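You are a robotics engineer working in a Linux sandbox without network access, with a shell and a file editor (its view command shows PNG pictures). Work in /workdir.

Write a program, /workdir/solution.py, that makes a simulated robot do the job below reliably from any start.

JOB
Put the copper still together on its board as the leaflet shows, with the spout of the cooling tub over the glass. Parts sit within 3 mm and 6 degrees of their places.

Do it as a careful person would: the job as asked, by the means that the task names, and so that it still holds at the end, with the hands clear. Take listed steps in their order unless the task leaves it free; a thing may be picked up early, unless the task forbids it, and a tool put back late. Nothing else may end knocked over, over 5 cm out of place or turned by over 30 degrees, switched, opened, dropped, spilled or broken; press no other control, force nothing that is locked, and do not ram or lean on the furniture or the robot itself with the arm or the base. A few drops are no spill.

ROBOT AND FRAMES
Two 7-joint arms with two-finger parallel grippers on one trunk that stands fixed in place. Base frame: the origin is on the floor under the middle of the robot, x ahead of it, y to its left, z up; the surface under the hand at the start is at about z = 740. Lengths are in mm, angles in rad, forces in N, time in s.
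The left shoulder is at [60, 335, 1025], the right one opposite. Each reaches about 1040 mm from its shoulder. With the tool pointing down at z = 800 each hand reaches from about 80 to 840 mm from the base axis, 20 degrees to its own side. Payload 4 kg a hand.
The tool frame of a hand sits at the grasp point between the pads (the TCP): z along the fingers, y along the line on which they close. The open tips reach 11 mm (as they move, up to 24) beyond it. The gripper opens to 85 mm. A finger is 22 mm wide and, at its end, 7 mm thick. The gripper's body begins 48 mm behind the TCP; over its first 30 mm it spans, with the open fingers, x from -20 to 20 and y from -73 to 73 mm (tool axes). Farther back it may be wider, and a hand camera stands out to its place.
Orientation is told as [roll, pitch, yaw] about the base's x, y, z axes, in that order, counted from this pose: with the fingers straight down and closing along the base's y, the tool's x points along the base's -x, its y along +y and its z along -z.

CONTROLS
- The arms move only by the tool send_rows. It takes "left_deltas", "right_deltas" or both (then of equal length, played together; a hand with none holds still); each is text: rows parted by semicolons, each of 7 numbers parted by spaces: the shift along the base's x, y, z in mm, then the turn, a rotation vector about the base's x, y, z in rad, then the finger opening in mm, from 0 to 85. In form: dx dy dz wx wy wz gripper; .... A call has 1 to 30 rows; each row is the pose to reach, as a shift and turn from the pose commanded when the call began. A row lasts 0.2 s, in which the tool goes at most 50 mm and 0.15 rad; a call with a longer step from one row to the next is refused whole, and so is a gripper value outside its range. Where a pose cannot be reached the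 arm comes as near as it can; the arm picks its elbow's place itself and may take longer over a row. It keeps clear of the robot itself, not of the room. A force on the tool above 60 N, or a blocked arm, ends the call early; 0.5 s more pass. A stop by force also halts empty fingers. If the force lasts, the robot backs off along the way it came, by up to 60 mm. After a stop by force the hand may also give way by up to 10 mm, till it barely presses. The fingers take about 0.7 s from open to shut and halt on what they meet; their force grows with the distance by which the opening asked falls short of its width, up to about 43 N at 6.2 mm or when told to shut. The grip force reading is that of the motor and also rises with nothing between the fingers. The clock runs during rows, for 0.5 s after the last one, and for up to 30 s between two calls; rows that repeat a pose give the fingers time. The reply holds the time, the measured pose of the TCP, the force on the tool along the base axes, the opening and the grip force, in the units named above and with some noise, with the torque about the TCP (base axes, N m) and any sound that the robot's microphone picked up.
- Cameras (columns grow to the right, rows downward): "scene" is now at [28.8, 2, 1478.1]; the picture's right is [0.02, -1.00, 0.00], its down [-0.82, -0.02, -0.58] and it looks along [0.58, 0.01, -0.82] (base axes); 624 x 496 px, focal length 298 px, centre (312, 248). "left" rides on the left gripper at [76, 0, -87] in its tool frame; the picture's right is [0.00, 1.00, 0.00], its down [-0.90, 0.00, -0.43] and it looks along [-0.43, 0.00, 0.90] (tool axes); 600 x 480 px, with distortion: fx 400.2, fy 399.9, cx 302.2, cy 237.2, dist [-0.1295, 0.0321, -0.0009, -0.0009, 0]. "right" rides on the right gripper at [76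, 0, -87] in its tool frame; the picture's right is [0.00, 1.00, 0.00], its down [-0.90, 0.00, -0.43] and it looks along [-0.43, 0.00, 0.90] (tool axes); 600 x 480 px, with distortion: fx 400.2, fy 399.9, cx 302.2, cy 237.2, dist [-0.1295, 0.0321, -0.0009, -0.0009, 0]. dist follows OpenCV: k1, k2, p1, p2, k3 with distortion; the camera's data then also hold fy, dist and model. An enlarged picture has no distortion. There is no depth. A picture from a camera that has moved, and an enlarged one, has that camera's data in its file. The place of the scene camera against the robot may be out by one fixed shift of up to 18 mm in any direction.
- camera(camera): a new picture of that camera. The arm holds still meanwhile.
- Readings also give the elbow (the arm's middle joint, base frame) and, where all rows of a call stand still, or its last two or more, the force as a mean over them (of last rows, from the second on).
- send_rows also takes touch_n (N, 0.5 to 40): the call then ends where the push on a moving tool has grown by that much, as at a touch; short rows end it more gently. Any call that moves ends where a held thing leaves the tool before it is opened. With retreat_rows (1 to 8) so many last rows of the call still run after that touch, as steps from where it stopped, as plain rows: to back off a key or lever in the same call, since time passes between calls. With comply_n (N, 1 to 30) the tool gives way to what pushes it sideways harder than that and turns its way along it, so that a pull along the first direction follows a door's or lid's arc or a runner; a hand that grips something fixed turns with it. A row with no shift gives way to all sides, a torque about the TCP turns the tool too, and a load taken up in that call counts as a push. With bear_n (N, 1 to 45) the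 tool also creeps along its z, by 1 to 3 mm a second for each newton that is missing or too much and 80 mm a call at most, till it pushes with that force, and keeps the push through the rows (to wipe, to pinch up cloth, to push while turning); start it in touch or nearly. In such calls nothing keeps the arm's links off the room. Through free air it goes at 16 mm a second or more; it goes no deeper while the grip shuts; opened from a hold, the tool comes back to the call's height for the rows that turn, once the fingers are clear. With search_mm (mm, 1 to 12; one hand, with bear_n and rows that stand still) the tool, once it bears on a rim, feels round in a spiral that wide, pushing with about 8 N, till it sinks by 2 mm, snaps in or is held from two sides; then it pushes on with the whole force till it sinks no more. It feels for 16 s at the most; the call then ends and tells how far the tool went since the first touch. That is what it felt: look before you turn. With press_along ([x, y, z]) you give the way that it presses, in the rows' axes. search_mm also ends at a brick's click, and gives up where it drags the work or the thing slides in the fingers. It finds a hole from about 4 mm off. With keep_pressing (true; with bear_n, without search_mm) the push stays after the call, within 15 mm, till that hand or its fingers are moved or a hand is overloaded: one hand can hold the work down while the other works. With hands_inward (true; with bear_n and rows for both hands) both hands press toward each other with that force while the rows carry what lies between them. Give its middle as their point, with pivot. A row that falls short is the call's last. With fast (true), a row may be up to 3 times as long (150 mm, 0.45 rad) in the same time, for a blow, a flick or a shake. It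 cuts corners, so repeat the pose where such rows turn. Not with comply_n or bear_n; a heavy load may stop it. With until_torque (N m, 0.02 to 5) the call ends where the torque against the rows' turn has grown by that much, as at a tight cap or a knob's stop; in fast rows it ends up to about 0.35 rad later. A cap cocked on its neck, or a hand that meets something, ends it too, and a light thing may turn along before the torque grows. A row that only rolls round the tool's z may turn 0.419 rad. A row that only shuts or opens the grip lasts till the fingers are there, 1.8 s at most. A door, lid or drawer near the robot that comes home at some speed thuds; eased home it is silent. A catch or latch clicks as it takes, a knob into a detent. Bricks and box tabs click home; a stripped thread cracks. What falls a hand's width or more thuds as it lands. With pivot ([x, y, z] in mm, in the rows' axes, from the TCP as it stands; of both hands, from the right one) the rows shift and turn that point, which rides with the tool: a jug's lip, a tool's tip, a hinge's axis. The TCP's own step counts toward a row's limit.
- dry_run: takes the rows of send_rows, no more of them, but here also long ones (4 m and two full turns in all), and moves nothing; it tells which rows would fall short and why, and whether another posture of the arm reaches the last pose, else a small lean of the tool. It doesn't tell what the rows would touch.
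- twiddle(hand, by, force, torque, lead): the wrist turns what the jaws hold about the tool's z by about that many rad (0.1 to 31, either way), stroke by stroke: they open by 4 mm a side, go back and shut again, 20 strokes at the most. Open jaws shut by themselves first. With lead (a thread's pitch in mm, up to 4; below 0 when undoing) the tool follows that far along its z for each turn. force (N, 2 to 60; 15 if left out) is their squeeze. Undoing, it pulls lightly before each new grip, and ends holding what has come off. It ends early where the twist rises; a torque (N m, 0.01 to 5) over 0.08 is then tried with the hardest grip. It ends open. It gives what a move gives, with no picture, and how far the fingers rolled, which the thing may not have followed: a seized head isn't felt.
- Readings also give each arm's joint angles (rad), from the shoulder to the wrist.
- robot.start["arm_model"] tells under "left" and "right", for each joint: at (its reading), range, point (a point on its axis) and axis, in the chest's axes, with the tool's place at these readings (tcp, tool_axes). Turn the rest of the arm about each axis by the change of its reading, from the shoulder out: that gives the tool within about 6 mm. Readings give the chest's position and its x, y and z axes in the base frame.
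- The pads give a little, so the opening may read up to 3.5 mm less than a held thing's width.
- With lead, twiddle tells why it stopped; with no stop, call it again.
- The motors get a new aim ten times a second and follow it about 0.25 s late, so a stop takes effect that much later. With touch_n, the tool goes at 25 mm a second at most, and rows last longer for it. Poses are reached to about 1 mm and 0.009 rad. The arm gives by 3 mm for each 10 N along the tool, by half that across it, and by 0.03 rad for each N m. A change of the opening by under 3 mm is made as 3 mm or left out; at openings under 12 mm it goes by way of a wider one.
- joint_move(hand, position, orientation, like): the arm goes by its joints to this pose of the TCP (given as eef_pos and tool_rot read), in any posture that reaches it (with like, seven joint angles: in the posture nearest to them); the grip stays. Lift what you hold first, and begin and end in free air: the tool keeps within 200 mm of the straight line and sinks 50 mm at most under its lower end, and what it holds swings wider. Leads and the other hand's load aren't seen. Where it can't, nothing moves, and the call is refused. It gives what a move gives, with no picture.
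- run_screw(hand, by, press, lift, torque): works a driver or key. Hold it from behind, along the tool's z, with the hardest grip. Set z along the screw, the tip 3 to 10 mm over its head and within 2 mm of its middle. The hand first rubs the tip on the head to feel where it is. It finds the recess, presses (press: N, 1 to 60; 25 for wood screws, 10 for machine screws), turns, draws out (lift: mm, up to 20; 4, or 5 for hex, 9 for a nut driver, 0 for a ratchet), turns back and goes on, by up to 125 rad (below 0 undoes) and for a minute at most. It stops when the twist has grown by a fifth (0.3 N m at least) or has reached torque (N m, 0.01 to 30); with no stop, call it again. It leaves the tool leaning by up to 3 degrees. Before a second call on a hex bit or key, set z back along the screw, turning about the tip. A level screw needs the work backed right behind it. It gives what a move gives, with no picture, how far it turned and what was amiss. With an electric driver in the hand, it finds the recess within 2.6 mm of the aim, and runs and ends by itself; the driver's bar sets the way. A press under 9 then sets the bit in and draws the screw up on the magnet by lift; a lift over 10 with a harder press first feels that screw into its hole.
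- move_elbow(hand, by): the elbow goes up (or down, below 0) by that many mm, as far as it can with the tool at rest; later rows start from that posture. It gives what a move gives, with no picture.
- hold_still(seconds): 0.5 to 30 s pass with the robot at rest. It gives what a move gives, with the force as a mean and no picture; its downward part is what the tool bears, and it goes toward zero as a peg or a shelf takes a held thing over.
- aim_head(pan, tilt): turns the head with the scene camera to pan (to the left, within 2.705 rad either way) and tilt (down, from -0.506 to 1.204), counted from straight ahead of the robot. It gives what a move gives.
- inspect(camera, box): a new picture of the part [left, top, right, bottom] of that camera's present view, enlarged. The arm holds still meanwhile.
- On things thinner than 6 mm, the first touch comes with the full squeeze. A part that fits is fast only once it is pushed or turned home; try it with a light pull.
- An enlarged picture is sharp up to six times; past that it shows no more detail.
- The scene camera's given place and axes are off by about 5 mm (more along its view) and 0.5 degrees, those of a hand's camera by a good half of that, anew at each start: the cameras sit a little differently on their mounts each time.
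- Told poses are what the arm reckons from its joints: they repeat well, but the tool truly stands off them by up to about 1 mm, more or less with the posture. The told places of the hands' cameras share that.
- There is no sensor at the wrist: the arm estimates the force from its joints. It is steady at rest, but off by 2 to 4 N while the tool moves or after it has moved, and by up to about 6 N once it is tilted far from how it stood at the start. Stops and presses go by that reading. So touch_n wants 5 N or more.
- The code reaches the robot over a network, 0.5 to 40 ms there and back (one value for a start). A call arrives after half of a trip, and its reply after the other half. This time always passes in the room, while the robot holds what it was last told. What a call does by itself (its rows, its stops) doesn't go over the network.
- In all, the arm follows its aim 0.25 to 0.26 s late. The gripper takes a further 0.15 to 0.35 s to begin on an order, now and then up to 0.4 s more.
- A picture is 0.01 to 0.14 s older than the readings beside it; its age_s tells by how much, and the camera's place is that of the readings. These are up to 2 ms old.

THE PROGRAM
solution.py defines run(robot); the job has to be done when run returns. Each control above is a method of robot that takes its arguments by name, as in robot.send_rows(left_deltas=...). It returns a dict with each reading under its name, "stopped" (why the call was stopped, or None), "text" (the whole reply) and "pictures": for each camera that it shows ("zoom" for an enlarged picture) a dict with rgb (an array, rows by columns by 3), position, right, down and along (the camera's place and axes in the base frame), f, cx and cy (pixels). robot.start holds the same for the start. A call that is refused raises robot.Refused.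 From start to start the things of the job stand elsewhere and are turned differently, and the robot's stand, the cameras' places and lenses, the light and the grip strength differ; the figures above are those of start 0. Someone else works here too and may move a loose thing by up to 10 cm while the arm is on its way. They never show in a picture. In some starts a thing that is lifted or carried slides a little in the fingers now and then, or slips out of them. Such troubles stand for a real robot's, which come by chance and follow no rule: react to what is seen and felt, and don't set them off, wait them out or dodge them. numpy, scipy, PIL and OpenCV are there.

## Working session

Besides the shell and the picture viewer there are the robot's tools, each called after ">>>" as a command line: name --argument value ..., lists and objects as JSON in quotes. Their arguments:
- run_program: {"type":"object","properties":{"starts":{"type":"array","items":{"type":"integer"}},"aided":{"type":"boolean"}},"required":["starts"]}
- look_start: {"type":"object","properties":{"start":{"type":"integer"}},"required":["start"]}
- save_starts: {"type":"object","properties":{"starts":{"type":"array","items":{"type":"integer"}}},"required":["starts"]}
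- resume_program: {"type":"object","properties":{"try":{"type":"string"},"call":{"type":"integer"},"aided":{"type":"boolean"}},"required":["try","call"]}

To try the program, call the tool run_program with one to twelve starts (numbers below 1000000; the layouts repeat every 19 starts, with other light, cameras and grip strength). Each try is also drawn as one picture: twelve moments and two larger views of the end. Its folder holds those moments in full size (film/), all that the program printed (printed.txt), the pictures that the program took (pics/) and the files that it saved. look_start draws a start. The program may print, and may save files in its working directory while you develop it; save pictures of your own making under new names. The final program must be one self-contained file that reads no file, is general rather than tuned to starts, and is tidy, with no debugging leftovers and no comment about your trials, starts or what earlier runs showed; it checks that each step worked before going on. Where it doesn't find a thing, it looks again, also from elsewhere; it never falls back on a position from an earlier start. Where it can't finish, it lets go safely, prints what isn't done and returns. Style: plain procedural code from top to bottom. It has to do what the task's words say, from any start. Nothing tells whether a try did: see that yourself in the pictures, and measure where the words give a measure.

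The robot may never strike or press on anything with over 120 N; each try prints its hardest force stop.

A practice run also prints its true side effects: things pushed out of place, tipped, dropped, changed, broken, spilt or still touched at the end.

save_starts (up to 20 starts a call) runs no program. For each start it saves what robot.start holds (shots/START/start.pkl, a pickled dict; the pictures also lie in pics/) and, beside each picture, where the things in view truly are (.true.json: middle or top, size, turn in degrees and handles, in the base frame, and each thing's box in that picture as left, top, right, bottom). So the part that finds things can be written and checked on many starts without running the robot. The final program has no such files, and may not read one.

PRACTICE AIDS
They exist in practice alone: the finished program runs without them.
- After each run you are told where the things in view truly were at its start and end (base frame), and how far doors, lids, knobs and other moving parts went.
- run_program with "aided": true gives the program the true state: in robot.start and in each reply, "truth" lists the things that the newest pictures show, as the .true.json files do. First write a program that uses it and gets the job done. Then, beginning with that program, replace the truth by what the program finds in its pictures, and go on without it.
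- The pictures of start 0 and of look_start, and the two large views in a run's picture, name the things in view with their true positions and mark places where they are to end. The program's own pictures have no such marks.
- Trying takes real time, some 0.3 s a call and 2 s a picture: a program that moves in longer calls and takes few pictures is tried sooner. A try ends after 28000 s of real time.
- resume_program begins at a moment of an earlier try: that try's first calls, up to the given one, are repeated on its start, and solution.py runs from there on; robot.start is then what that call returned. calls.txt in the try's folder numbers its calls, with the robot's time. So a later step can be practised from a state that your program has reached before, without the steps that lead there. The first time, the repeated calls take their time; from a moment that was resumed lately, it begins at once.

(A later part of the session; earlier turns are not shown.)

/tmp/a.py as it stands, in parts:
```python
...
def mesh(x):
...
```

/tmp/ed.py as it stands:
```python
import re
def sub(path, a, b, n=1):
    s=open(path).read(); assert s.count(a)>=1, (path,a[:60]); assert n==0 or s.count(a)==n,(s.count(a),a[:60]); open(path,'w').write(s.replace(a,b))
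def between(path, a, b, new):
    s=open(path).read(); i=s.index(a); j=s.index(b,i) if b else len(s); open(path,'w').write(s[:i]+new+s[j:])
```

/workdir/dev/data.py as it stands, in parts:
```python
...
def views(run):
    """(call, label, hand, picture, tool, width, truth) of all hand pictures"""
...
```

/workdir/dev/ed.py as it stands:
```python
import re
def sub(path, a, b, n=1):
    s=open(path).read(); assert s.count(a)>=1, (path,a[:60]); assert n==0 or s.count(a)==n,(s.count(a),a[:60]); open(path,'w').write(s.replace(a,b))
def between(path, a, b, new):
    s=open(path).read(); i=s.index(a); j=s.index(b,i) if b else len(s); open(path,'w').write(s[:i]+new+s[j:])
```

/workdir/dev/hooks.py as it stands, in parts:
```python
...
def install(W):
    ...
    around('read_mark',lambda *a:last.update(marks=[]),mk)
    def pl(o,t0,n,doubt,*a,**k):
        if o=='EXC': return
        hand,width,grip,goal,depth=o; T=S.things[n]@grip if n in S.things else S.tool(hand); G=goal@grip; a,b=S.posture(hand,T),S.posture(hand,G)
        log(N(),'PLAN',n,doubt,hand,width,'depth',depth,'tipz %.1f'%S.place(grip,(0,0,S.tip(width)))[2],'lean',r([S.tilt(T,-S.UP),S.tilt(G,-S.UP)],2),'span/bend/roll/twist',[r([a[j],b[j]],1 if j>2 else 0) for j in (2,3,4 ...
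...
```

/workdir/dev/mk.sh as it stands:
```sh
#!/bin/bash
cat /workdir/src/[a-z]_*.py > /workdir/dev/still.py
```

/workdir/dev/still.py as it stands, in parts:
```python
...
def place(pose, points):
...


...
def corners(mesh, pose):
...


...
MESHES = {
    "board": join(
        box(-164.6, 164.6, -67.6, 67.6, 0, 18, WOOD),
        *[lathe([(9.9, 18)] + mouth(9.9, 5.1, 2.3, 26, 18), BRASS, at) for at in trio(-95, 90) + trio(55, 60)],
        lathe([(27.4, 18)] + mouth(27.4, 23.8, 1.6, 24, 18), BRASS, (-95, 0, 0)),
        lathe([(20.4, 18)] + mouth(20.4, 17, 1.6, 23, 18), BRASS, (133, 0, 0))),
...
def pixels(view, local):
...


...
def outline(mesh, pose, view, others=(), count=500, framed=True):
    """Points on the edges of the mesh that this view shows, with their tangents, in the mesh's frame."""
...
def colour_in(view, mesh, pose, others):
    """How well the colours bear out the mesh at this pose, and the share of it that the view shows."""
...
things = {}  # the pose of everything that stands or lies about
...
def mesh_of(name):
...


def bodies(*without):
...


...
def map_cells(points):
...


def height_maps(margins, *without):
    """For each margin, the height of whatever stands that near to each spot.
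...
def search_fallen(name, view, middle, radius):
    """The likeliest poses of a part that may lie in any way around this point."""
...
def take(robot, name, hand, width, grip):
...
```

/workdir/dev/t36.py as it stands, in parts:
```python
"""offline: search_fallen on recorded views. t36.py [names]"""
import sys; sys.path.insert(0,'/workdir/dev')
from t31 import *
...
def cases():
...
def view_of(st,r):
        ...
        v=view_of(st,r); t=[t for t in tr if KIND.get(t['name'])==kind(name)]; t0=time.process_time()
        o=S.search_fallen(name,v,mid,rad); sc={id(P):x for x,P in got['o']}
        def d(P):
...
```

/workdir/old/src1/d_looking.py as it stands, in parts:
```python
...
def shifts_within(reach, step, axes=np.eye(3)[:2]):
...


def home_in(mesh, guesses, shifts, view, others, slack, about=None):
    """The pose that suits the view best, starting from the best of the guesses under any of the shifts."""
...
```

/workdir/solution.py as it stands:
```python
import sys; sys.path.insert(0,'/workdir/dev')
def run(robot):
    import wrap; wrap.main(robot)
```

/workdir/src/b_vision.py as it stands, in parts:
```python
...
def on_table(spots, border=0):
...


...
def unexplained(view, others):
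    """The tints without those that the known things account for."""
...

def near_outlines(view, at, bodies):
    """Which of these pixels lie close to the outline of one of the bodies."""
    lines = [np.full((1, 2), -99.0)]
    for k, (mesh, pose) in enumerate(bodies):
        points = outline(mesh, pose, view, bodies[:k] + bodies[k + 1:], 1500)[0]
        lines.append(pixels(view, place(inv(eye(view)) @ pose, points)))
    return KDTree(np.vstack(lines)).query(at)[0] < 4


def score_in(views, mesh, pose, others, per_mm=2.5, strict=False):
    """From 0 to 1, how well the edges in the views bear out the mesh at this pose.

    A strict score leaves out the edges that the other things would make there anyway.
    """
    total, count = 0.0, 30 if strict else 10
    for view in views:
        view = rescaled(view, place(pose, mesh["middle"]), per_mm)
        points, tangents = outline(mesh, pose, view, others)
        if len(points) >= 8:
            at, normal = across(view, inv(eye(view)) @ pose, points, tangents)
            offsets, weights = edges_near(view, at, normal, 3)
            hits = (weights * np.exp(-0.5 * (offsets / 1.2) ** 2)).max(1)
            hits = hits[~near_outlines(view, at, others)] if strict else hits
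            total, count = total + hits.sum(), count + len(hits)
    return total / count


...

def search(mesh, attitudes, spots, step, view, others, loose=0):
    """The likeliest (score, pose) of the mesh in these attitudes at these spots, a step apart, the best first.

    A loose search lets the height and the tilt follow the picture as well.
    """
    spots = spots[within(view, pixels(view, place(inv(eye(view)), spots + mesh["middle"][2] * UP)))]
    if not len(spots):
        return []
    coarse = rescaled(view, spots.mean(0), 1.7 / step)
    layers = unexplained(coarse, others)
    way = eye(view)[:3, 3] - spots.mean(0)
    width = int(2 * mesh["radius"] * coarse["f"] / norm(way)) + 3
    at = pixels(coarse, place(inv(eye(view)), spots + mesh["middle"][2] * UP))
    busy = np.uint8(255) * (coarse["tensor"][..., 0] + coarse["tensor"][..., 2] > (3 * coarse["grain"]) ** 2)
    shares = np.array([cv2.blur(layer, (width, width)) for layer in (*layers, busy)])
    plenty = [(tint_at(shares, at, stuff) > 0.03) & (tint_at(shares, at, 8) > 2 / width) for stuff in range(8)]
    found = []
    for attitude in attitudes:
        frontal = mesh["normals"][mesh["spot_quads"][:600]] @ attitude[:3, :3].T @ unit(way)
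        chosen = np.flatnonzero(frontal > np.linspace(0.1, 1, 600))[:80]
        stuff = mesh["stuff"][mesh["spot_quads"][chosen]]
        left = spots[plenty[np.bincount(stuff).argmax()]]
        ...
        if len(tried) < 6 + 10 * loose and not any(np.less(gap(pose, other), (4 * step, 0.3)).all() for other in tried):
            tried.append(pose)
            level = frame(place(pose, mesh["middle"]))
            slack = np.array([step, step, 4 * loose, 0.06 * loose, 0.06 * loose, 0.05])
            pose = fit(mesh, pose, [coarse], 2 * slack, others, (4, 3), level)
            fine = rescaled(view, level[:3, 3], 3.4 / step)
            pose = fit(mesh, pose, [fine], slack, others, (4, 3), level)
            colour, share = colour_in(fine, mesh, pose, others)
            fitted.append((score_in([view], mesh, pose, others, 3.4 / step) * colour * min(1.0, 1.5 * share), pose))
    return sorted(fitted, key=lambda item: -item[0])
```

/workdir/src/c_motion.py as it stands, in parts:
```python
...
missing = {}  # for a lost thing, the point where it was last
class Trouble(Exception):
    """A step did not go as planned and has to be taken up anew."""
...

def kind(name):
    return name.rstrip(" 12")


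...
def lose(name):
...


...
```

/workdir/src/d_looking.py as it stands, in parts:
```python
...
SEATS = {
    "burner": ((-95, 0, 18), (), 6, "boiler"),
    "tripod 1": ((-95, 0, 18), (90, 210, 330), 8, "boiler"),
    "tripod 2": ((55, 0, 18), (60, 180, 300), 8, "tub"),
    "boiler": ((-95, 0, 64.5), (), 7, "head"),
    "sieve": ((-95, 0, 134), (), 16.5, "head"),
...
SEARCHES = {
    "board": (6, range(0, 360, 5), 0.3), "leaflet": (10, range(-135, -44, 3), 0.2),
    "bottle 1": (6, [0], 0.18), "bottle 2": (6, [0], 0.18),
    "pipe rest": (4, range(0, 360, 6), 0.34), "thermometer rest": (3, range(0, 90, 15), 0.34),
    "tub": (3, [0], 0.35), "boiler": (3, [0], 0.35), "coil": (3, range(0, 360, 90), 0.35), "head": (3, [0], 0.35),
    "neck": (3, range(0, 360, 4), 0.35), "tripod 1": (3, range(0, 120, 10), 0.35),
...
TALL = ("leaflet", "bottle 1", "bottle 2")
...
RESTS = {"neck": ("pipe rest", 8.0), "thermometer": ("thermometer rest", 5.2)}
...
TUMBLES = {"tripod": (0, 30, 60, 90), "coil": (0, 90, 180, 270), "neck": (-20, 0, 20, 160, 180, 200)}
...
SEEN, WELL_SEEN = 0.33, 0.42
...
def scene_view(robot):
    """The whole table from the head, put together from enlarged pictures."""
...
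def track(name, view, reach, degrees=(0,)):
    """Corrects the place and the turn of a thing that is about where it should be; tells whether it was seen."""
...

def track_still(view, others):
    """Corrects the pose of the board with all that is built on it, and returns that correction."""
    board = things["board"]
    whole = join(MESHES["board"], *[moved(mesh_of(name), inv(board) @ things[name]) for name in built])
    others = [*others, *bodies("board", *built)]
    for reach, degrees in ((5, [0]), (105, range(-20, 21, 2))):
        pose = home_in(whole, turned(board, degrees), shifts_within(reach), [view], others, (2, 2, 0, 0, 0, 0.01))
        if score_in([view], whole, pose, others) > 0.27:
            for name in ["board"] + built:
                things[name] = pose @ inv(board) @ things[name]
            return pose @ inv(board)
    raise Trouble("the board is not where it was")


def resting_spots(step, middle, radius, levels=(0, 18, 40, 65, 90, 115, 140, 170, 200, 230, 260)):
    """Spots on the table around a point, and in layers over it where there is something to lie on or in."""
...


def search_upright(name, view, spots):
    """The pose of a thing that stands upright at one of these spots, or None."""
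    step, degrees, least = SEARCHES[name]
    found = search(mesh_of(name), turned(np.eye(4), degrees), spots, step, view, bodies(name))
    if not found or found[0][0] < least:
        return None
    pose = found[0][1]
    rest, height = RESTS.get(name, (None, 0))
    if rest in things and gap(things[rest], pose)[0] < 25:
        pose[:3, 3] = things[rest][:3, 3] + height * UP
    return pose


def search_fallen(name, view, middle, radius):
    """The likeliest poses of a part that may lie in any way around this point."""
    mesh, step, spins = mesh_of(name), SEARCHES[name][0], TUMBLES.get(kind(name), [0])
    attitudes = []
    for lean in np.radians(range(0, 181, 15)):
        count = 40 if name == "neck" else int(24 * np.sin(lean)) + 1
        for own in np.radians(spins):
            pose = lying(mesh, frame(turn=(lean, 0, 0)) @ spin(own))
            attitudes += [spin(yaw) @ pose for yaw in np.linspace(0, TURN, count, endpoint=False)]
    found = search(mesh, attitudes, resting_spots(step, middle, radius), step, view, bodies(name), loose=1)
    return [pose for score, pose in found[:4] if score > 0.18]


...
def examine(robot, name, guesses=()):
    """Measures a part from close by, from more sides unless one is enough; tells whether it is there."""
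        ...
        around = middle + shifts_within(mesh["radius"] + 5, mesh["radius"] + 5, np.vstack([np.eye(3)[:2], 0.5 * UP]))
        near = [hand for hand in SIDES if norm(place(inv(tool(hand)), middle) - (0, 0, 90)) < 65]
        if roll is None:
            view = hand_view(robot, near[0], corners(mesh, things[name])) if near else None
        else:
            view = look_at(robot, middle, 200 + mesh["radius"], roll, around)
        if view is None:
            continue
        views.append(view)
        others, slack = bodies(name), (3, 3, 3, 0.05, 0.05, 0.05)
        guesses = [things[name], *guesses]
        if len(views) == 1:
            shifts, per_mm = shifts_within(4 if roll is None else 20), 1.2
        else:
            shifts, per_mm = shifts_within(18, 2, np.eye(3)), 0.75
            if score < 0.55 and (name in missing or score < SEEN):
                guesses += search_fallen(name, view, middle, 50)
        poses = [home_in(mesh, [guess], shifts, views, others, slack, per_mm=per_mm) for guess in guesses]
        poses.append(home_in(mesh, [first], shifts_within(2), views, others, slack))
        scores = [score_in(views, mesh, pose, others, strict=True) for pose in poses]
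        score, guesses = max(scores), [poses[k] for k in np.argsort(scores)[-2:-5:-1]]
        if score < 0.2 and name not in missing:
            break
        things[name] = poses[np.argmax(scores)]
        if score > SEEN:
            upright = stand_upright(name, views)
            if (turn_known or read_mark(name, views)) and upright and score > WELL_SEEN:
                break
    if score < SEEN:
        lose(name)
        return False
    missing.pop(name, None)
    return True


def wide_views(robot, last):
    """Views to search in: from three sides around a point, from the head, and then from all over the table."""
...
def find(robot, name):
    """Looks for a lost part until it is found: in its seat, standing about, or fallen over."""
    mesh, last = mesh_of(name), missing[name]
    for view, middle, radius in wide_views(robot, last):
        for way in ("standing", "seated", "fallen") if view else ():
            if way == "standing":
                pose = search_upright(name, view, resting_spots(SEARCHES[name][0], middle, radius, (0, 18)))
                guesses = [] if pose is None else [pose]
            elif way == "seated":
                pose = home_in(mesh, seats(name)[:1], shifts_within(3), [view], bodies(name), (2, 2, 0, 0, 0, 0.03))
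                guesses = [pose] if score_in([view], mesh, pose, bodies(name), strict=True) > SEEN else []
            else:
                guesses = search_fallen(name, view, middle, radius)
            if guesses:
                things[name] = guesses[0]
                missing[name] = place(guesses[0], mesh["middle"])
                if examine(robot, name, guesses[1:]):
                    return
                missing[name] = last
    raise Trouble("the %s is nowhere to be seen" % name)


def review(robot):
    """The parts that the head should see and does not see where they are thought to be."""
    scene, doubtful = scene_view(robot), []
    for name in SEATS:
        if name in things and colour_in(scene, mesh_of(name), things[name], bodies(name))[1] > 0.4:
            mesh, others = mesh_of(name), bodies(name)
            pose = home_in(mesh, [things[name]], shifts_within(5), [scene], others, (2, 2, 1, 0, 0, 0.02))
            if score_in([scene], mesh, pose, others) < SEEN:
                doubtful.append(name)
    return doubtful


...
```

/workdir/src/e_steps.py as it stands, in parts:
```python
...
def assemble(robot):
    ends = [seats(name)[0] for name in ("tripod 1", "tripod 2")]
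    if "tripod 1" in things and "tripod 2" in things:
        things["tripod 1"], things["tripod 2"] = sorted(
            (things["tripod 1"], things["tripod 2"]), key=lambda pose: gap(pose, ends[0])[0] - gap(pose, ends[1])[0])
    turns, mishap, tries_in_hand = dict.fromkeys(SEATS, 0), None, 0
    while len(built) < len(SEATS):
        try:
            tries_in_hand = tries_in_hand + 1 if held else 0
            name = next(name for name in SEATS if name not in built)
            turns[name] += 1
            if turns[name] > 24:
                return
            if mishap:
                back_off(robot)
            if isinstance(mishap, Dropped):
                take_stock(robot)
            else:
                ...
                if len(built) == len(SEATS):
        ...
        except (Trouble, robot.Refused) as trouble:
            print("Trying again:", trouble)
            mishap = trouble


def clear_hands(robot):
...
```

View /workdir/pics/a.png

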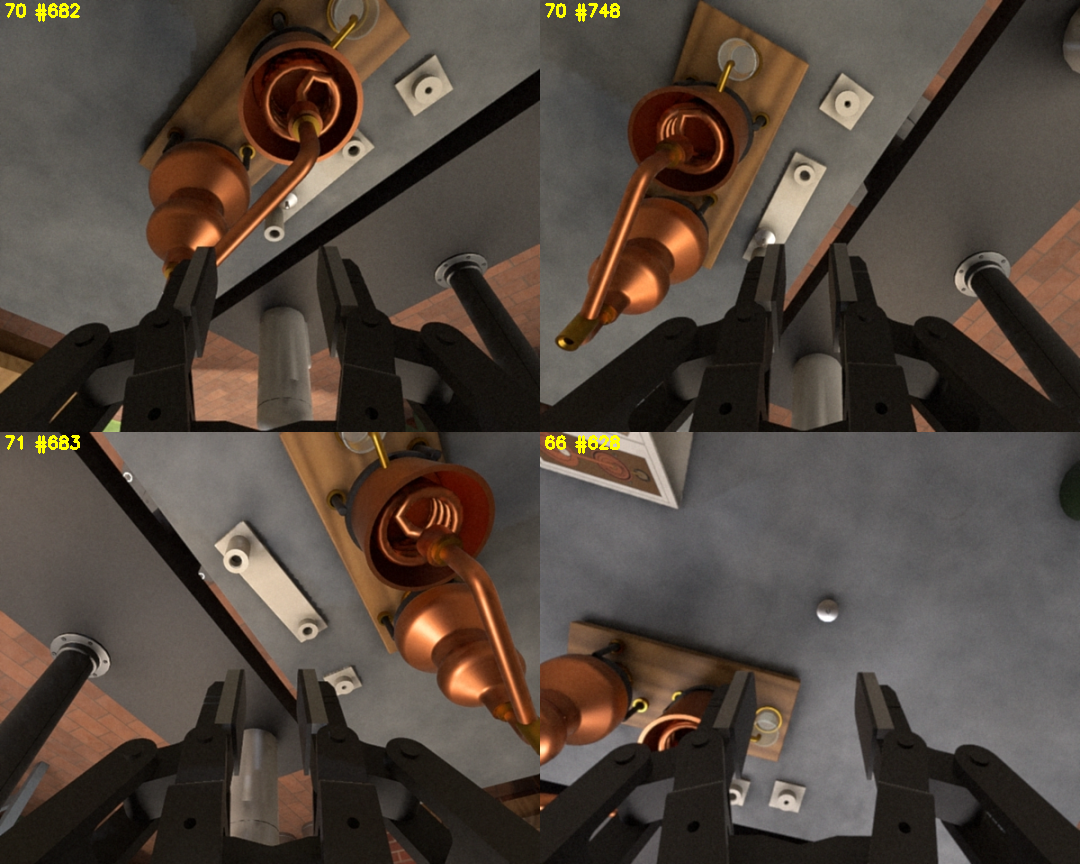

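```bash
cd /workdir && export OMP_NUM_THREADS=1 && cat > /tmp/e4.py <<'E'
import sys; sys.path.insert(0,'/workdir/dev')
from ed import *
p='/workdir/src/b_vision.py'
sub(p,'''    return KDTree(np.vstack(lines)).query(at)[0] < 4
''','''    return KDTree(np.vstack(lines)).query(at, distance_upper_bound=near)[0] < near
''')
sub(p,'def near_outlines(view, at, bodies):','def near_outlines(view, at, bodies, near):')
sub(p,'near_outlines(view, at, others)]','near_outlines(view, at, others, 4)]')
sub(p,'''    A loose search lets the height and the tilt follow the picture as well.
''','''    A loose search lets the height and the tilt follow the picture as well, and discounts the edges of other things.
''')
sub(p,'''    layers = unexplained(coarse, others)
''','''    layers = unexplained(coarse, others)
    if loose:
        known = near_outlines(coarse, np.indices(coarse["size"]).T, others, 2.5)
        coarse = dict(coarse, tensor=coarse["tensor"] * ~known[..., None])
''')
sub(p,'''            fitted.append((score_in([view], mesh, pose, others, 3.4 / step) * colour * min(1.0, 1.5 * share), pose))
''','''            edges = score_in([view], mesh, pose, others, 3.4 / step, strict=loose)
            fitted.append((edges * colour * min(1.0, 1.5 * share), pose))
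''')
p='/workdir/src/d_looking.py'
sub(p,'''def search_upright(''','''def possible(name, poses):
    """Those of the poses in which the part is over the table and not sunk into it, the board or a rest."""
    fixed = ("board", "pipe rest", "thermometer rest")
    ground = height_maps([2], *missing, *set(things).difference(fixed))[0]
    spots = [place(pose, mesh_of(name)["spots"][:400]) for pose in poses]
    return [pose for pose, at in zip(poses, spots)
            if np.mean(on_table(at) & (at[:, 2] > ground.take(map_cells(at)) - 7)) > 0.7]


def search_upright(''')
sub(p,'''    return [pose for score, pose in found[:4] if score > 0.18]''','''    return possible(name, [pose for score, pose in found if score > 0.16])[:4]''')
E
python /tmp/e4.py && dev/mk.sh; timeout 570 python dev/t36.py thermometer glass sieve > /tmp/f_new1 2>&1 &
cd /workdir && OMP_NUM_THREADS=1 timeout 520 python dev/t36.py neck > /tmp/f_new2 2>&1; wait; cat /tmp/f_new1 /tmp/f_new2
```

```text
66 363 glass 250 true t0 d52 | 0.26:2/0 0.26:3/10 0.26:3/11 0.24:15/145 2s
66 628 therm 250 true None | 0.44:-1/168 0.42:-1/166 0.41:-1/169 0.41:-1/166 8s
67 350 glass 250 true t85 d101 | 0.16:6/81 1s
67 358 glass 50 true t85 d1 | 0.32:3/82 0.28:5/31 0.26:5/100 0.25:1/156 1s
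67 363 glass 50 true t85 d1 | 0.27:4/84 0.16:15/86 1s
70 373 glass 250 true t85 d172 | 0.28:8/96 0.24:14/66 0.23:7/114 0.21:2/103 2s
70 381 glass 50 true t85 d0 | 0.43:7/82 0.36:2/88 0.31:4/83 0.30:2/102 1s
70 682 therm 250 true t180 d57 | 0.35:214/112 0.16:214/93 10s
70 690 therm 50 true t180 d232 | 0.38:198/74 0.37:209/102 0.30:202/69 0.28:256/103 2s
70 695 therm 50 true t180 d222 | 0.45:229/76 0.40:211/92 0.39:234/78 0.34:229/88 2s
70 707 therm 250 true t180 d222 |  7s
70 715 therm 50 true t180 d122 | 0.28:110/134 0.25:112/130 0.24:119/102 0.22:122/150 2s
70 720 therm 50 true t180 d117 | 0.23:130/152 0.23:129/152 0.23:101/112 0.22:113/73 1s
70 731 therm 50 true t180 d124 | 0.24:110/133 0.24:112/118 0.23:126/151 0.23:130/58 2s
70 748 therm 250 true t180 d123 | 0.30:262/91 0.23:247/86 10s
70 756 therm 50 true t180 d32 | 0.43:3/166 0.33:9/155 0.32:8/137 0.30:8/109 1s
71 264 sieve 250 true t0 d66 | 0.59:18/150 0.58:22/164 0.58:21/177 0.58:16/148 2s
71 272 sieve 50 true t0 d4 | 0.55:29/177 0.55:28/177 0.54:1/0 0.53:26/175 2s
71 384 glass 250 true t85 d83 |  2s
71 392 glass 50 true t85 d0 | 0.48:2/87 0.40:7/77 0.35:7/95 0.33:9/111 1s
71 397 glass 50 true t85 d0 | 0.40:4/91 0.30:5/77 0.30:9/102 0.23:7/97 1s
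71 683 therm 250 true None | 0.34:-1/103 0.32:-1/103 0.23:-1/103 0.23:-1/106 7s
71 691 therm 50 true None | 0.19:-1/62 0.17:-1/114 1s
71 696 therm 50 true None | 0.32:-1/88 0.31:-1/120 0.29:-1/90 0.29:-1/170 2s
71 701 therm 250 true None | 0.41:-1/151 7s
71 710 therm 50 true None | 0.32:-1/102 0.30:-1/76 0.28:-1/133 0.28:-1/106 2s
71 715 therm 50 true None | 0.29:-1/88 0.24:-1/104 0.22:-1/135 0.21:-1/97 1s
71 731 therm 250 true None | 0.41:-1/110 0.39:-1/112 0.38:-1/112 0.33:-1/66 7s
71 740 therm 50 true None | 0.39:-1/63 0.34:-1/75 0.32:-1/151 0.26:-1/110 1s
66 534 neck 250 true t69 d28 | 0.40:5/71 0.25:18/92 0.20:23/33 0.18:21/43 13s
66 547 neck 50 true t69 d0 | 0.23:3/72 0.21:8/73 0.21:31/81 0.19:13/70 4s
67 553 neck 250 true None | 0.34:-1/26 0.25:-1/25 0.25:-1/26 0.21:-1/26 24s
67 561 neck 50 true t35 d144 | 0.20:675/6 0.19:669/174 0.18:681/12 0.18:673/175 4s
67 566 neck 50 true None |  2s
67 571 neck 250 true t35 d186 | 0.26:682/16 0.23:677/15 0.19:723/17 0.18:721/10 14s
67 579 neck 50 true None | 0.23:-1/19 0.22:-1/27 0.21:-1/165 0.20:-1/48 6s
67 584 neck 50 true None |  1s
67 588 neck 250 true None |  13s
67 608 neck 50 true None | 0.20:-1/58 0.18:-1/80 0.17:-1/73 0.17:-1/76 2s
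67 613 neck 50 true None | 0.26:-1/119 0.21:-1/104 0.21:-1/104 0.18:-1/177 3s
70 578 neck 250 true t73 d55 |  16s
70 586 neck 50 true t73 d128 |  5s
70 591 neck 50 true t73 d70 | 0.20:43/37 0.19:47/30 0.18:27/37 0.18:24/31 3s
70 596 neck 250 true t73 d55 | 0.24:112/165 0.24:15/59 0.22:2/77 0.22:115/52 16s
70 604 neck 50 true t73 d3 | 0.55:3/73 0.26:5/95 0.26:20/87 0.24:4/76 5s
71 589 neck 250 true t111 d50 | 0.46:6/109 0.39:9/110 0.34:15/91 0.32:11/121 14s
```

```bash
cd /workdir && export OMP_NUM_THREADS=1 && cat > dev/t37.py <<'E'
import sys; sys.path.insert(0,'/workdir/dev')
from t36 import *
want=[tuple(map(int,a.split(':'))) for a in sys.argv[1:]]; ims=[]
for s,n,st,r,tr in cases():
    if (s,n) not in want: continue
    name,mid,rad=st['args']; v=view_of(st,r); o=S.search_fallen(name,v,mid,rad)
    if not o: continue
    rgb=np.asarray(v['picture']['rgb']); c=pixels(v,place(inv(eye(v))@o[0],mesh_of(name)['middle'])); h=int(max(2.6*mesh_of(name)['radius'],1)*v['f']/norm(eye(v)[:3,3]-o[0][:3,3])); z=170/h
    M=np.array([[z,0,170-z*c[0]],[0,z,170-z*c[1]]]); im=cv2.warpAffine((255*(rgb/255)**0.75).astype(np.uint8),M,(340,340),flags=cv2.INTER_CUBIC)
    items=bodies(name)+[(mesh_of(name),o[0])]
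    for k,(m,P) in enumerate(items):
        pts=outline(m,P,v,items[:k]+items[k+1:],count=700)[0]
        for p in pixels(v,place(inv(eye(v))@P,pts))@M[:,:2].T+M[:,2]: cv2.circle(im,(int(p[0]),int(p[1])),1,(255,0,0) if P is o[0] else (0,255,255),-1)
    cv2.putText(im,'%d #%d'%(s,n),(4,16),0,0.55,(255,255,0),2); ims.append(im[...,::-1]); print(s,n,o[0][:3,3],corners(mesh_of(name),o[0])[:,2].min())
ims+=[ims[0]*0]*(-len(ims)%3); cv2.imwrite('/workdir/pics/a.png',np.vstack([np.hstack(ims[i:i+3]) for i in range(0,len(ims),3)]))
E
python dev/t37.py 70:682 70:695 70:748 71:683 71:701 71:731 67:553 67:571 71:740
```

```text
67 553 [234.66 130.92 726.14] 735.2458203755497
67 571 [241.59  -0.24 748.35] 738.08295709176
70 682 [ 289.75 -104.36  764.06] 739.8422678716494
70 695 [ 254.94 -104.66  772.27] 761.3882976655884
70 748 [ 286.43 -168.43  755.03] 739.540147258937
71 683 [ 281.14 -107.54  761.02] 740.0991675805016
71 701 [437.05  17.58 972.13] 940.8531872325153
71 731 [ 286.3  -125.5   763.22] 739.6657491267613
71 740 [ 276.02 -130.26  743.98] 737.5843729220193
```

View /workdir/pics/a.png

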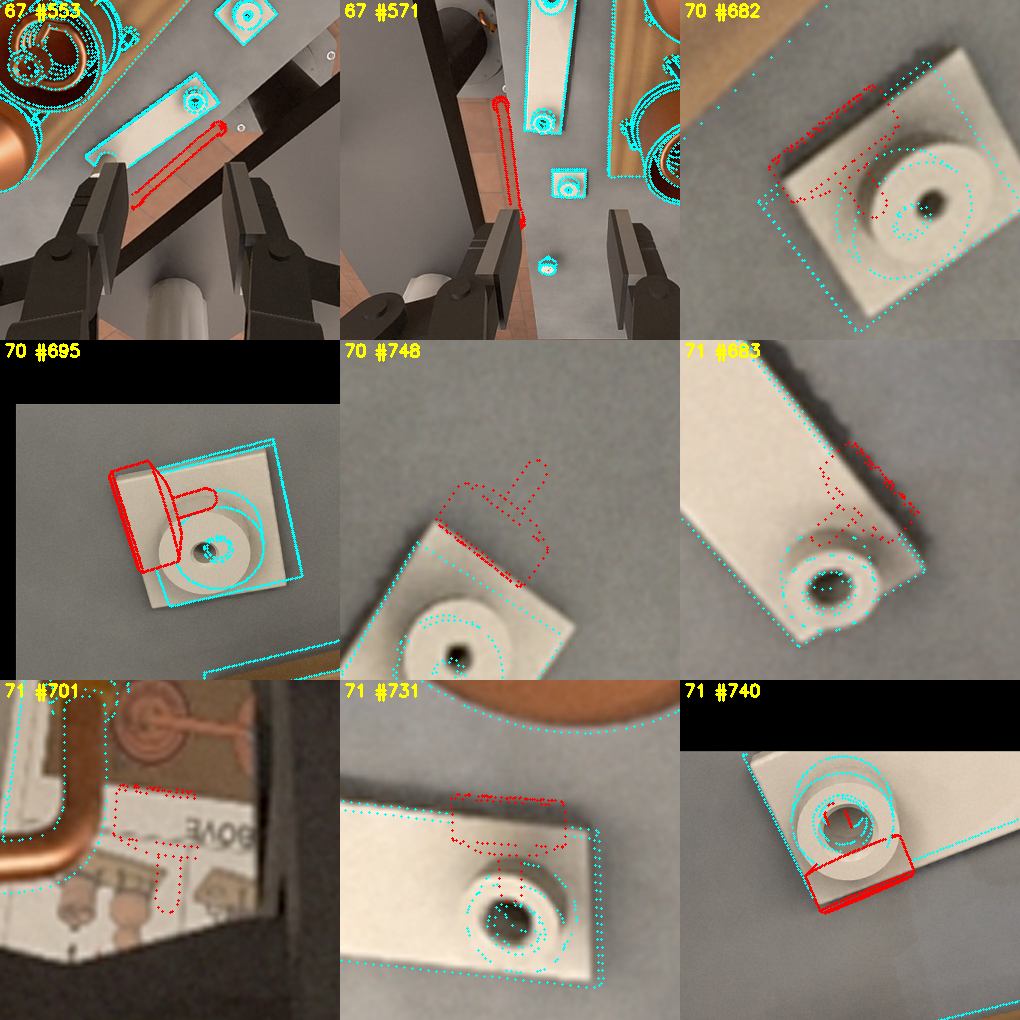

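```bash
cd /workdir && export OMP_NUM_THREADS=1 && cat > /tmp/e5.py <<'E'
import sys; sys.path.insert(0,'/workdir/dev')
from ed import *
p='/workdir/src/d_looking.py'
sub(p,'''def track_still(''','''def track_rests(view):
    """Corrects the poses of the rests that this view shows; they are light and easily knocked."""
    for name, _ in RESTS.values():
        if name in things and colour_in(view, MESHES[name], things[name], bodies(name))[1] > 0.5:
            if not track(name, view, 8, (-3, 0, 3)):
                track(name, view, 40, range(-45, 45, 3))


def track_still(''')
sub(p,'''    fixed = ("board", "pipe rest", "thermometer rest")
    ground = height_maps([2], *missing, *set(things).difference(fixed))[0]
''','''    ground = height_maps([2], *SEATS, *TALL)[0]
''')
sub(p,'np.mean(on_table(at) &','np.mean(on_table(at, 12) &')
sub(p,'''    mesh, step, spins = mesh_of(name), SEARCHES[name][0], TUMBLES.get(kind(name), [0])
''','''    mesh, step, spins = mesh_of(name), SEARCHES[name][0], TUMBLES.get(kind(name), [0])
    track_rests(view)
''')
sub(p,'''if score > 0.16])[:4]''','''if score > 0.15])''')
sub(p,'''                guesses += search_fallen(name, view, middle, 50)
''','''                guesses += search_fallen(name, view, middle, 50)[:4]
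''')
sub(p,'''        views.append(view)
        others, slack''','''        views.append(view)
        if name in missing:
            track_rests(view)
        others, slack''')
sub(p,'''        poses.append(home_in(mesh, [first], shifts_within(2), views, others, slack))
''','''        poses = possible(name, poses) + [home_in(mesh, [first], shifts_within(2), views, others, slack)]
''')
sub(p,'''    if score < SEEN:
        lose(name)''','''    if score < SEEN or not possible(name, [things[name]]):
        lose(name)''')
sub(p,'''    mesh, last = mesh_of(name), missing[name]
    for view, middle, radius in wide_views(robot, last):
''','''    mesh, last, ruled_out = mesh_of(name), missing[name], []
    for view, middle, radius in wide_views(robot, last):
        if view:
            track_rests(view)
''')
sub(p,'''    track_rests(view)
    attitudes = []''','''    attitudes = []''')
sub(p,'''            if guesses:
                things[name] = guesses[0]
                missing[name] = place(guesses[0], mesh["middle"])
                if examine(robot, name, guesses[1:]):
                    return
                missing[name] = last
    raise Trouble("the %s is nowhere to be seen" % name)
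''','''            guesses = [pose for pose in guesses if all(norm(place(pose, mesh["middle"]) - at) > 15 for at in ruled_out)]
            if guesses:
                things[name] = guesses[0]
                missing[name] = place(guesses[0], mesh["middle"])
                if examine(robot, name, guesses[1:4]):
                    return
                ruled_out.append(place(guesses[0], mesh["middle"]))
                missing[name] = last
    raise Lost("the %s is nowhere to be seen" % name)
''')
sub(p,'''    scene, doubtful = scene_view(robot), []
''','''    scene, doubtful = scene_view(robot), []
    track_rests(scene)
''')
p='/workdir/src/c_motion.py'
sub(p,'''def kind(name):''','''class Lost(Trouble):
    """A search of the whole table has not found a part."""


def kind(name):''')
p='/workdir/src/e_steps.py'
sub(p,'''            print("Trying again:", trouble)
            mishap = trouble
''','''            print("Trying again:", trouble)
            turns[name] += 8 * isinstance(trouble, Lost)
            mishap = trouble
''')
E
python /tmp/e5.py && dev/mk.sh && sed -i 's/o=S.search_fallen(name,v,mid,rad); sc=/track_rests(v); o=S.search_fallen(name,v,mid,rad)[:4]; sc=/' dev/t36.py && sed -i 's/v=view_of(st,r); o=/v=view_of(st,r); track_rests(v); o=/' dev/t37.py; timeout 570 python dev/t36.py thermometer glass > /tmp/f_new1 2>&1 &
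cd /workdir && OMP_NUM_THREADS=1 timeout 520 python dev/t36.py neck > /tmp/f_new2 2>&1; wait; cat /tmp/f_new1 /tmp/f_new2
```

```text
66 363 glass 250 true t0 d52 | 0.26:2/0 0.26:3/10 0.26:3/11 0.24:15/145 2s
66 628 therm 250 true None | 0.44:-1/168 0.42:-1/166 0.41:-1/169 0.41:-1/166 9s
67 350 glass 250 true t85 d101 | 0.16:6/81 1s
67 358 glass 50 true t85 d1 | 0.32:3/82 0.28:5/31 0.26:5/100 0.25:1/156 1s
67 363 glass 50 true t85 d1 | 0.27:4/84 0.16:15/86 1s
70 373 glass 250 true t85 d172 | 0.28:8/96 0.24:14/66 0.23:7/114 0.21:2/103 3s
70 381 glass 50 true t85 d0 | 0.43:7/82 0.36:2/88 0.31:4/83 0.30:2/102 1s
70 682 therm 250 true t180 d57 | 0.35:215/112 0.16:214/93 10s
70 690 therm 50 true t180 d232 | 0.23:218/131 0.19:214/132 0.17:210/104 0.16:236/104 2s
70 695 therm 50 true t180 d222 | 0.17:197/57 1s
70 707 therm 250 true t180 d222 |  8s
70 715 therm 50 true t180 d122 | 0.28:110/134 0.25:112/130 0.24:119/102 0.22:122/150 2s
70 720 therm 50 true t180 d117 | 0.23:130/152 0.23:129/152 0.23:101/112 0.22:113/73 1s
70 731 therm 50 true t180 d124 | 0.24:110/133 0.24:112/118 0.23:126/151 0.23:130/58 2s
70 748 therm 250 true t180 d123 |  9s
70 756 therm 50 true t180 d32 | 0.43:3/166 0.33:9/155 0.32:8/137 0.30:8/109 1s
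71 384 glass 250 true t85 d83 | 0.16:2/91 2s
71 392 glass 50 true t85 d0 | 0.48:2/87 0.40:7/77 0.35:7/95 0.33:9/111 1s
71 397 glass 50 true t85 d0 | 0.40:4/91 0.30:5/77 0.30:9/102 0.23:7/97 1s
71 683 therm 250 true None | 0.29:-1/104 0.25:-1/103 0.21:-1/103 0.16:-1/104 8s
71 691 therm 50 true None | 0.19:-1/62 0.17:-1/114 1s
71 696 therm 50 true None | 0.32:-1/88 0.31:-1/120 0.29:-1/90 0.29:-1/170 2s
71 701 therm 250 true None | 0.41:-1/151 7s
71 710 therm 50 true None | 0.32:-1/75 0.21:-1/120 0.19:-1/165 0.17:-1/88 2s
71 715 therm 50 true None | 0.23:-1/121 0.21:-1/135 0.20:-1/103 0.19:-1/74 1s
71 731 therm 250 true None | 0.31:-1/53 0.30:-1/56 0.28:-1/56 0.28:-1/111 8s
71 740 therm 50 true None | 0.39:-1/63 0.34:-1/75 0.32:-1/151 0.26:-1/110 2s
66 534 neck 250 true t69 d28 | 0.40:5/71 0.27:17/93 0.20:23/33 0.18:21/43 14s
66 547 neck 50 true t69 d0 | 0.26:2/69 0.22:30/77 0.21:8/71 0.21:15/97 6s
67 553 neck 250 true None | 0.34:-1/26 0.25:-1/25 0.25:-1/26 0.21:-1/26 25s
67 561 neck 50 true t35 d144 |  5s
67 566 neck 50 true None |  2s
67 571 neck 250 true t35 d186 | 0.26:682/16 0.23:677/15 0.19:723/17 0.18:721/10 16s
67 579 neck 50 true None | 0.23:-1/19 0.22:-1/27 0.21:-1/165 0.17:-1/20 7s
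67 584 neck 50 true None |  1s
67 588 neck 250 true None |  13s
67 608 neck 50 true None | 0.20:-1/58 0.18:-1/80 0.17:-1/73 0.17:-1/76 3s
67 613 neck 50 true None | 0.26:-1/119 0.21:-1/104 0.21:-1/104 0.18:-1/177 3s
70 578 neck 250 true t73 d55 |  17s
70 586 neck 50 true t73 d128 | 0.16:161/79 6s
70 591 neck 50 true t73 d70 | 0.20:43/37 0.19:47/30 0.18:27/37 0.18:24/31 4s
70 596 neck 250 true t73 d55 | 0.22:115/52 0.22:5/76 0.21:107/32 0.20:106/15 17s
70 604 neck 50 true t73 d3 | 0.55:3/73 0.47:3/79 0.36:12/85 0.26:5/95 5s
71 589 neck 250 true t111 d50 | 0.45:6/109 0.37:9/114 0.36:16/88 0.31:8/120 15s
```

```bash
cd /workdir && export OMP_NUM_THREADS=1 && cat > /tmp/e6.py <<'E'
import sys; sys.path.insert(0,'/workdir/dev')
from ed import *
p='/workdir/src/b_vision.py'
sub(p,'''    A loose search lets the height and the tilt follow the picture as well, and discounts the edges of other things.
''','''    A loose search lets the height and the tilt follow the picture as well; a strict one discounts known edges.
''')
sub(p,'def search(mesh, attitudes, spots, step, view, others, loose=0):','def search(mesh, attitudes, spots, step, view, others, loose=False, strict=False):')
sub(p,'''    if loose:
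        known''','''    if strict:
        known''')
sub(p,'3.4 / step, strict=loose)','3.4 / step, strict)')
p='/workdir/src/d_looking.py'
sub(p,'''    found = search(mesh, attitudes, resting_spots(step, middle, radius), step, view, bodies(name), loose=1)
''','''    found = search(mesh, attitudes, resting_spots(step, middle, radius), step, view, bodies(name),
                   loose=True, strict=name == "thermometer")
''')
sub(p,'if score > 0.15])','if score > 0.18])')
E
python /tmp/e6.py && dev/mk.sh && sed -i 's/def pl(o,t0,n,doubt,\*a,\*\*k):/def pl(o,t0,n,doubt,*a,**k):/' dev/hooks.py && echo '{"count":1,"far":0.8,"parts":["thermometer"],"seed":1}' > dev/mode.json && (timeout 560 python dev/t31.py 8 neck thermometer glass sieve > /tmp/h1 2>&1 & timeout 560 python dev/t31.py 6 burner "tripod 2" boiler head tub coil > /tmp/h2 2>&1; wait); grep -v "True" /tmp/h1 /tmp/h2 | cut -c1-200
```

```text
/tmp/h1:neck ok 8/8 moves [(1, 4), (2, 3), (3, 1)] 27s
/tmp/h1:   3 thermometer False [348. -82. 759.] [0.42 0.64] 50 X X X
/tmp/h1:thermometer ok 7/8 moves [(1, 7)] 17s
/tmp/h1:glass ok 8/8 moves [(1, 6), (2, 2)] 20s
/tmp/h1:sieve ok 8/8 moves [(1, 1), (2, 7)] 55s
/tmp/h2:burner ok 6/6 moves [(1, 1), (2, 5)] 49s
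/tmp/h2:tripod 2 ok 6/6 moves [(1, 6)] 22s
/tmp/h2:   2 boiler False [546. 292. 808.] [ 0.71 -0.51] 120 X X X
/tmp/h2:boiler ok 5/6 moves [(1, 1), (2, 4)] 21s
/tmp/h2:head ok 6/6 moves [(1, 2), (2, 4)] 28s
/tmp/h2:   4 tub False [ 592. -305.  822.] [0. 0.] 180 X X X
/tmp/h2:tub ok 5/6 moves [(1, 2), (2, 3)] 35s
/tmp/h2:coil ok 6/6 moves [(2, 6)] 44s
```

```bash
cd /workdir && dev/mk.sh && cp dev/still.py solution.py && python -c "import ast;ast.parse(open('solution.py').read())" && awk 'length>120{print FILENAME": "FNR": "length}' solution.py; python -m pyflakes solution.py 2>&1 | head
```

```text
solution.py: 836: 121
python3.13: No module named pyflakes
```

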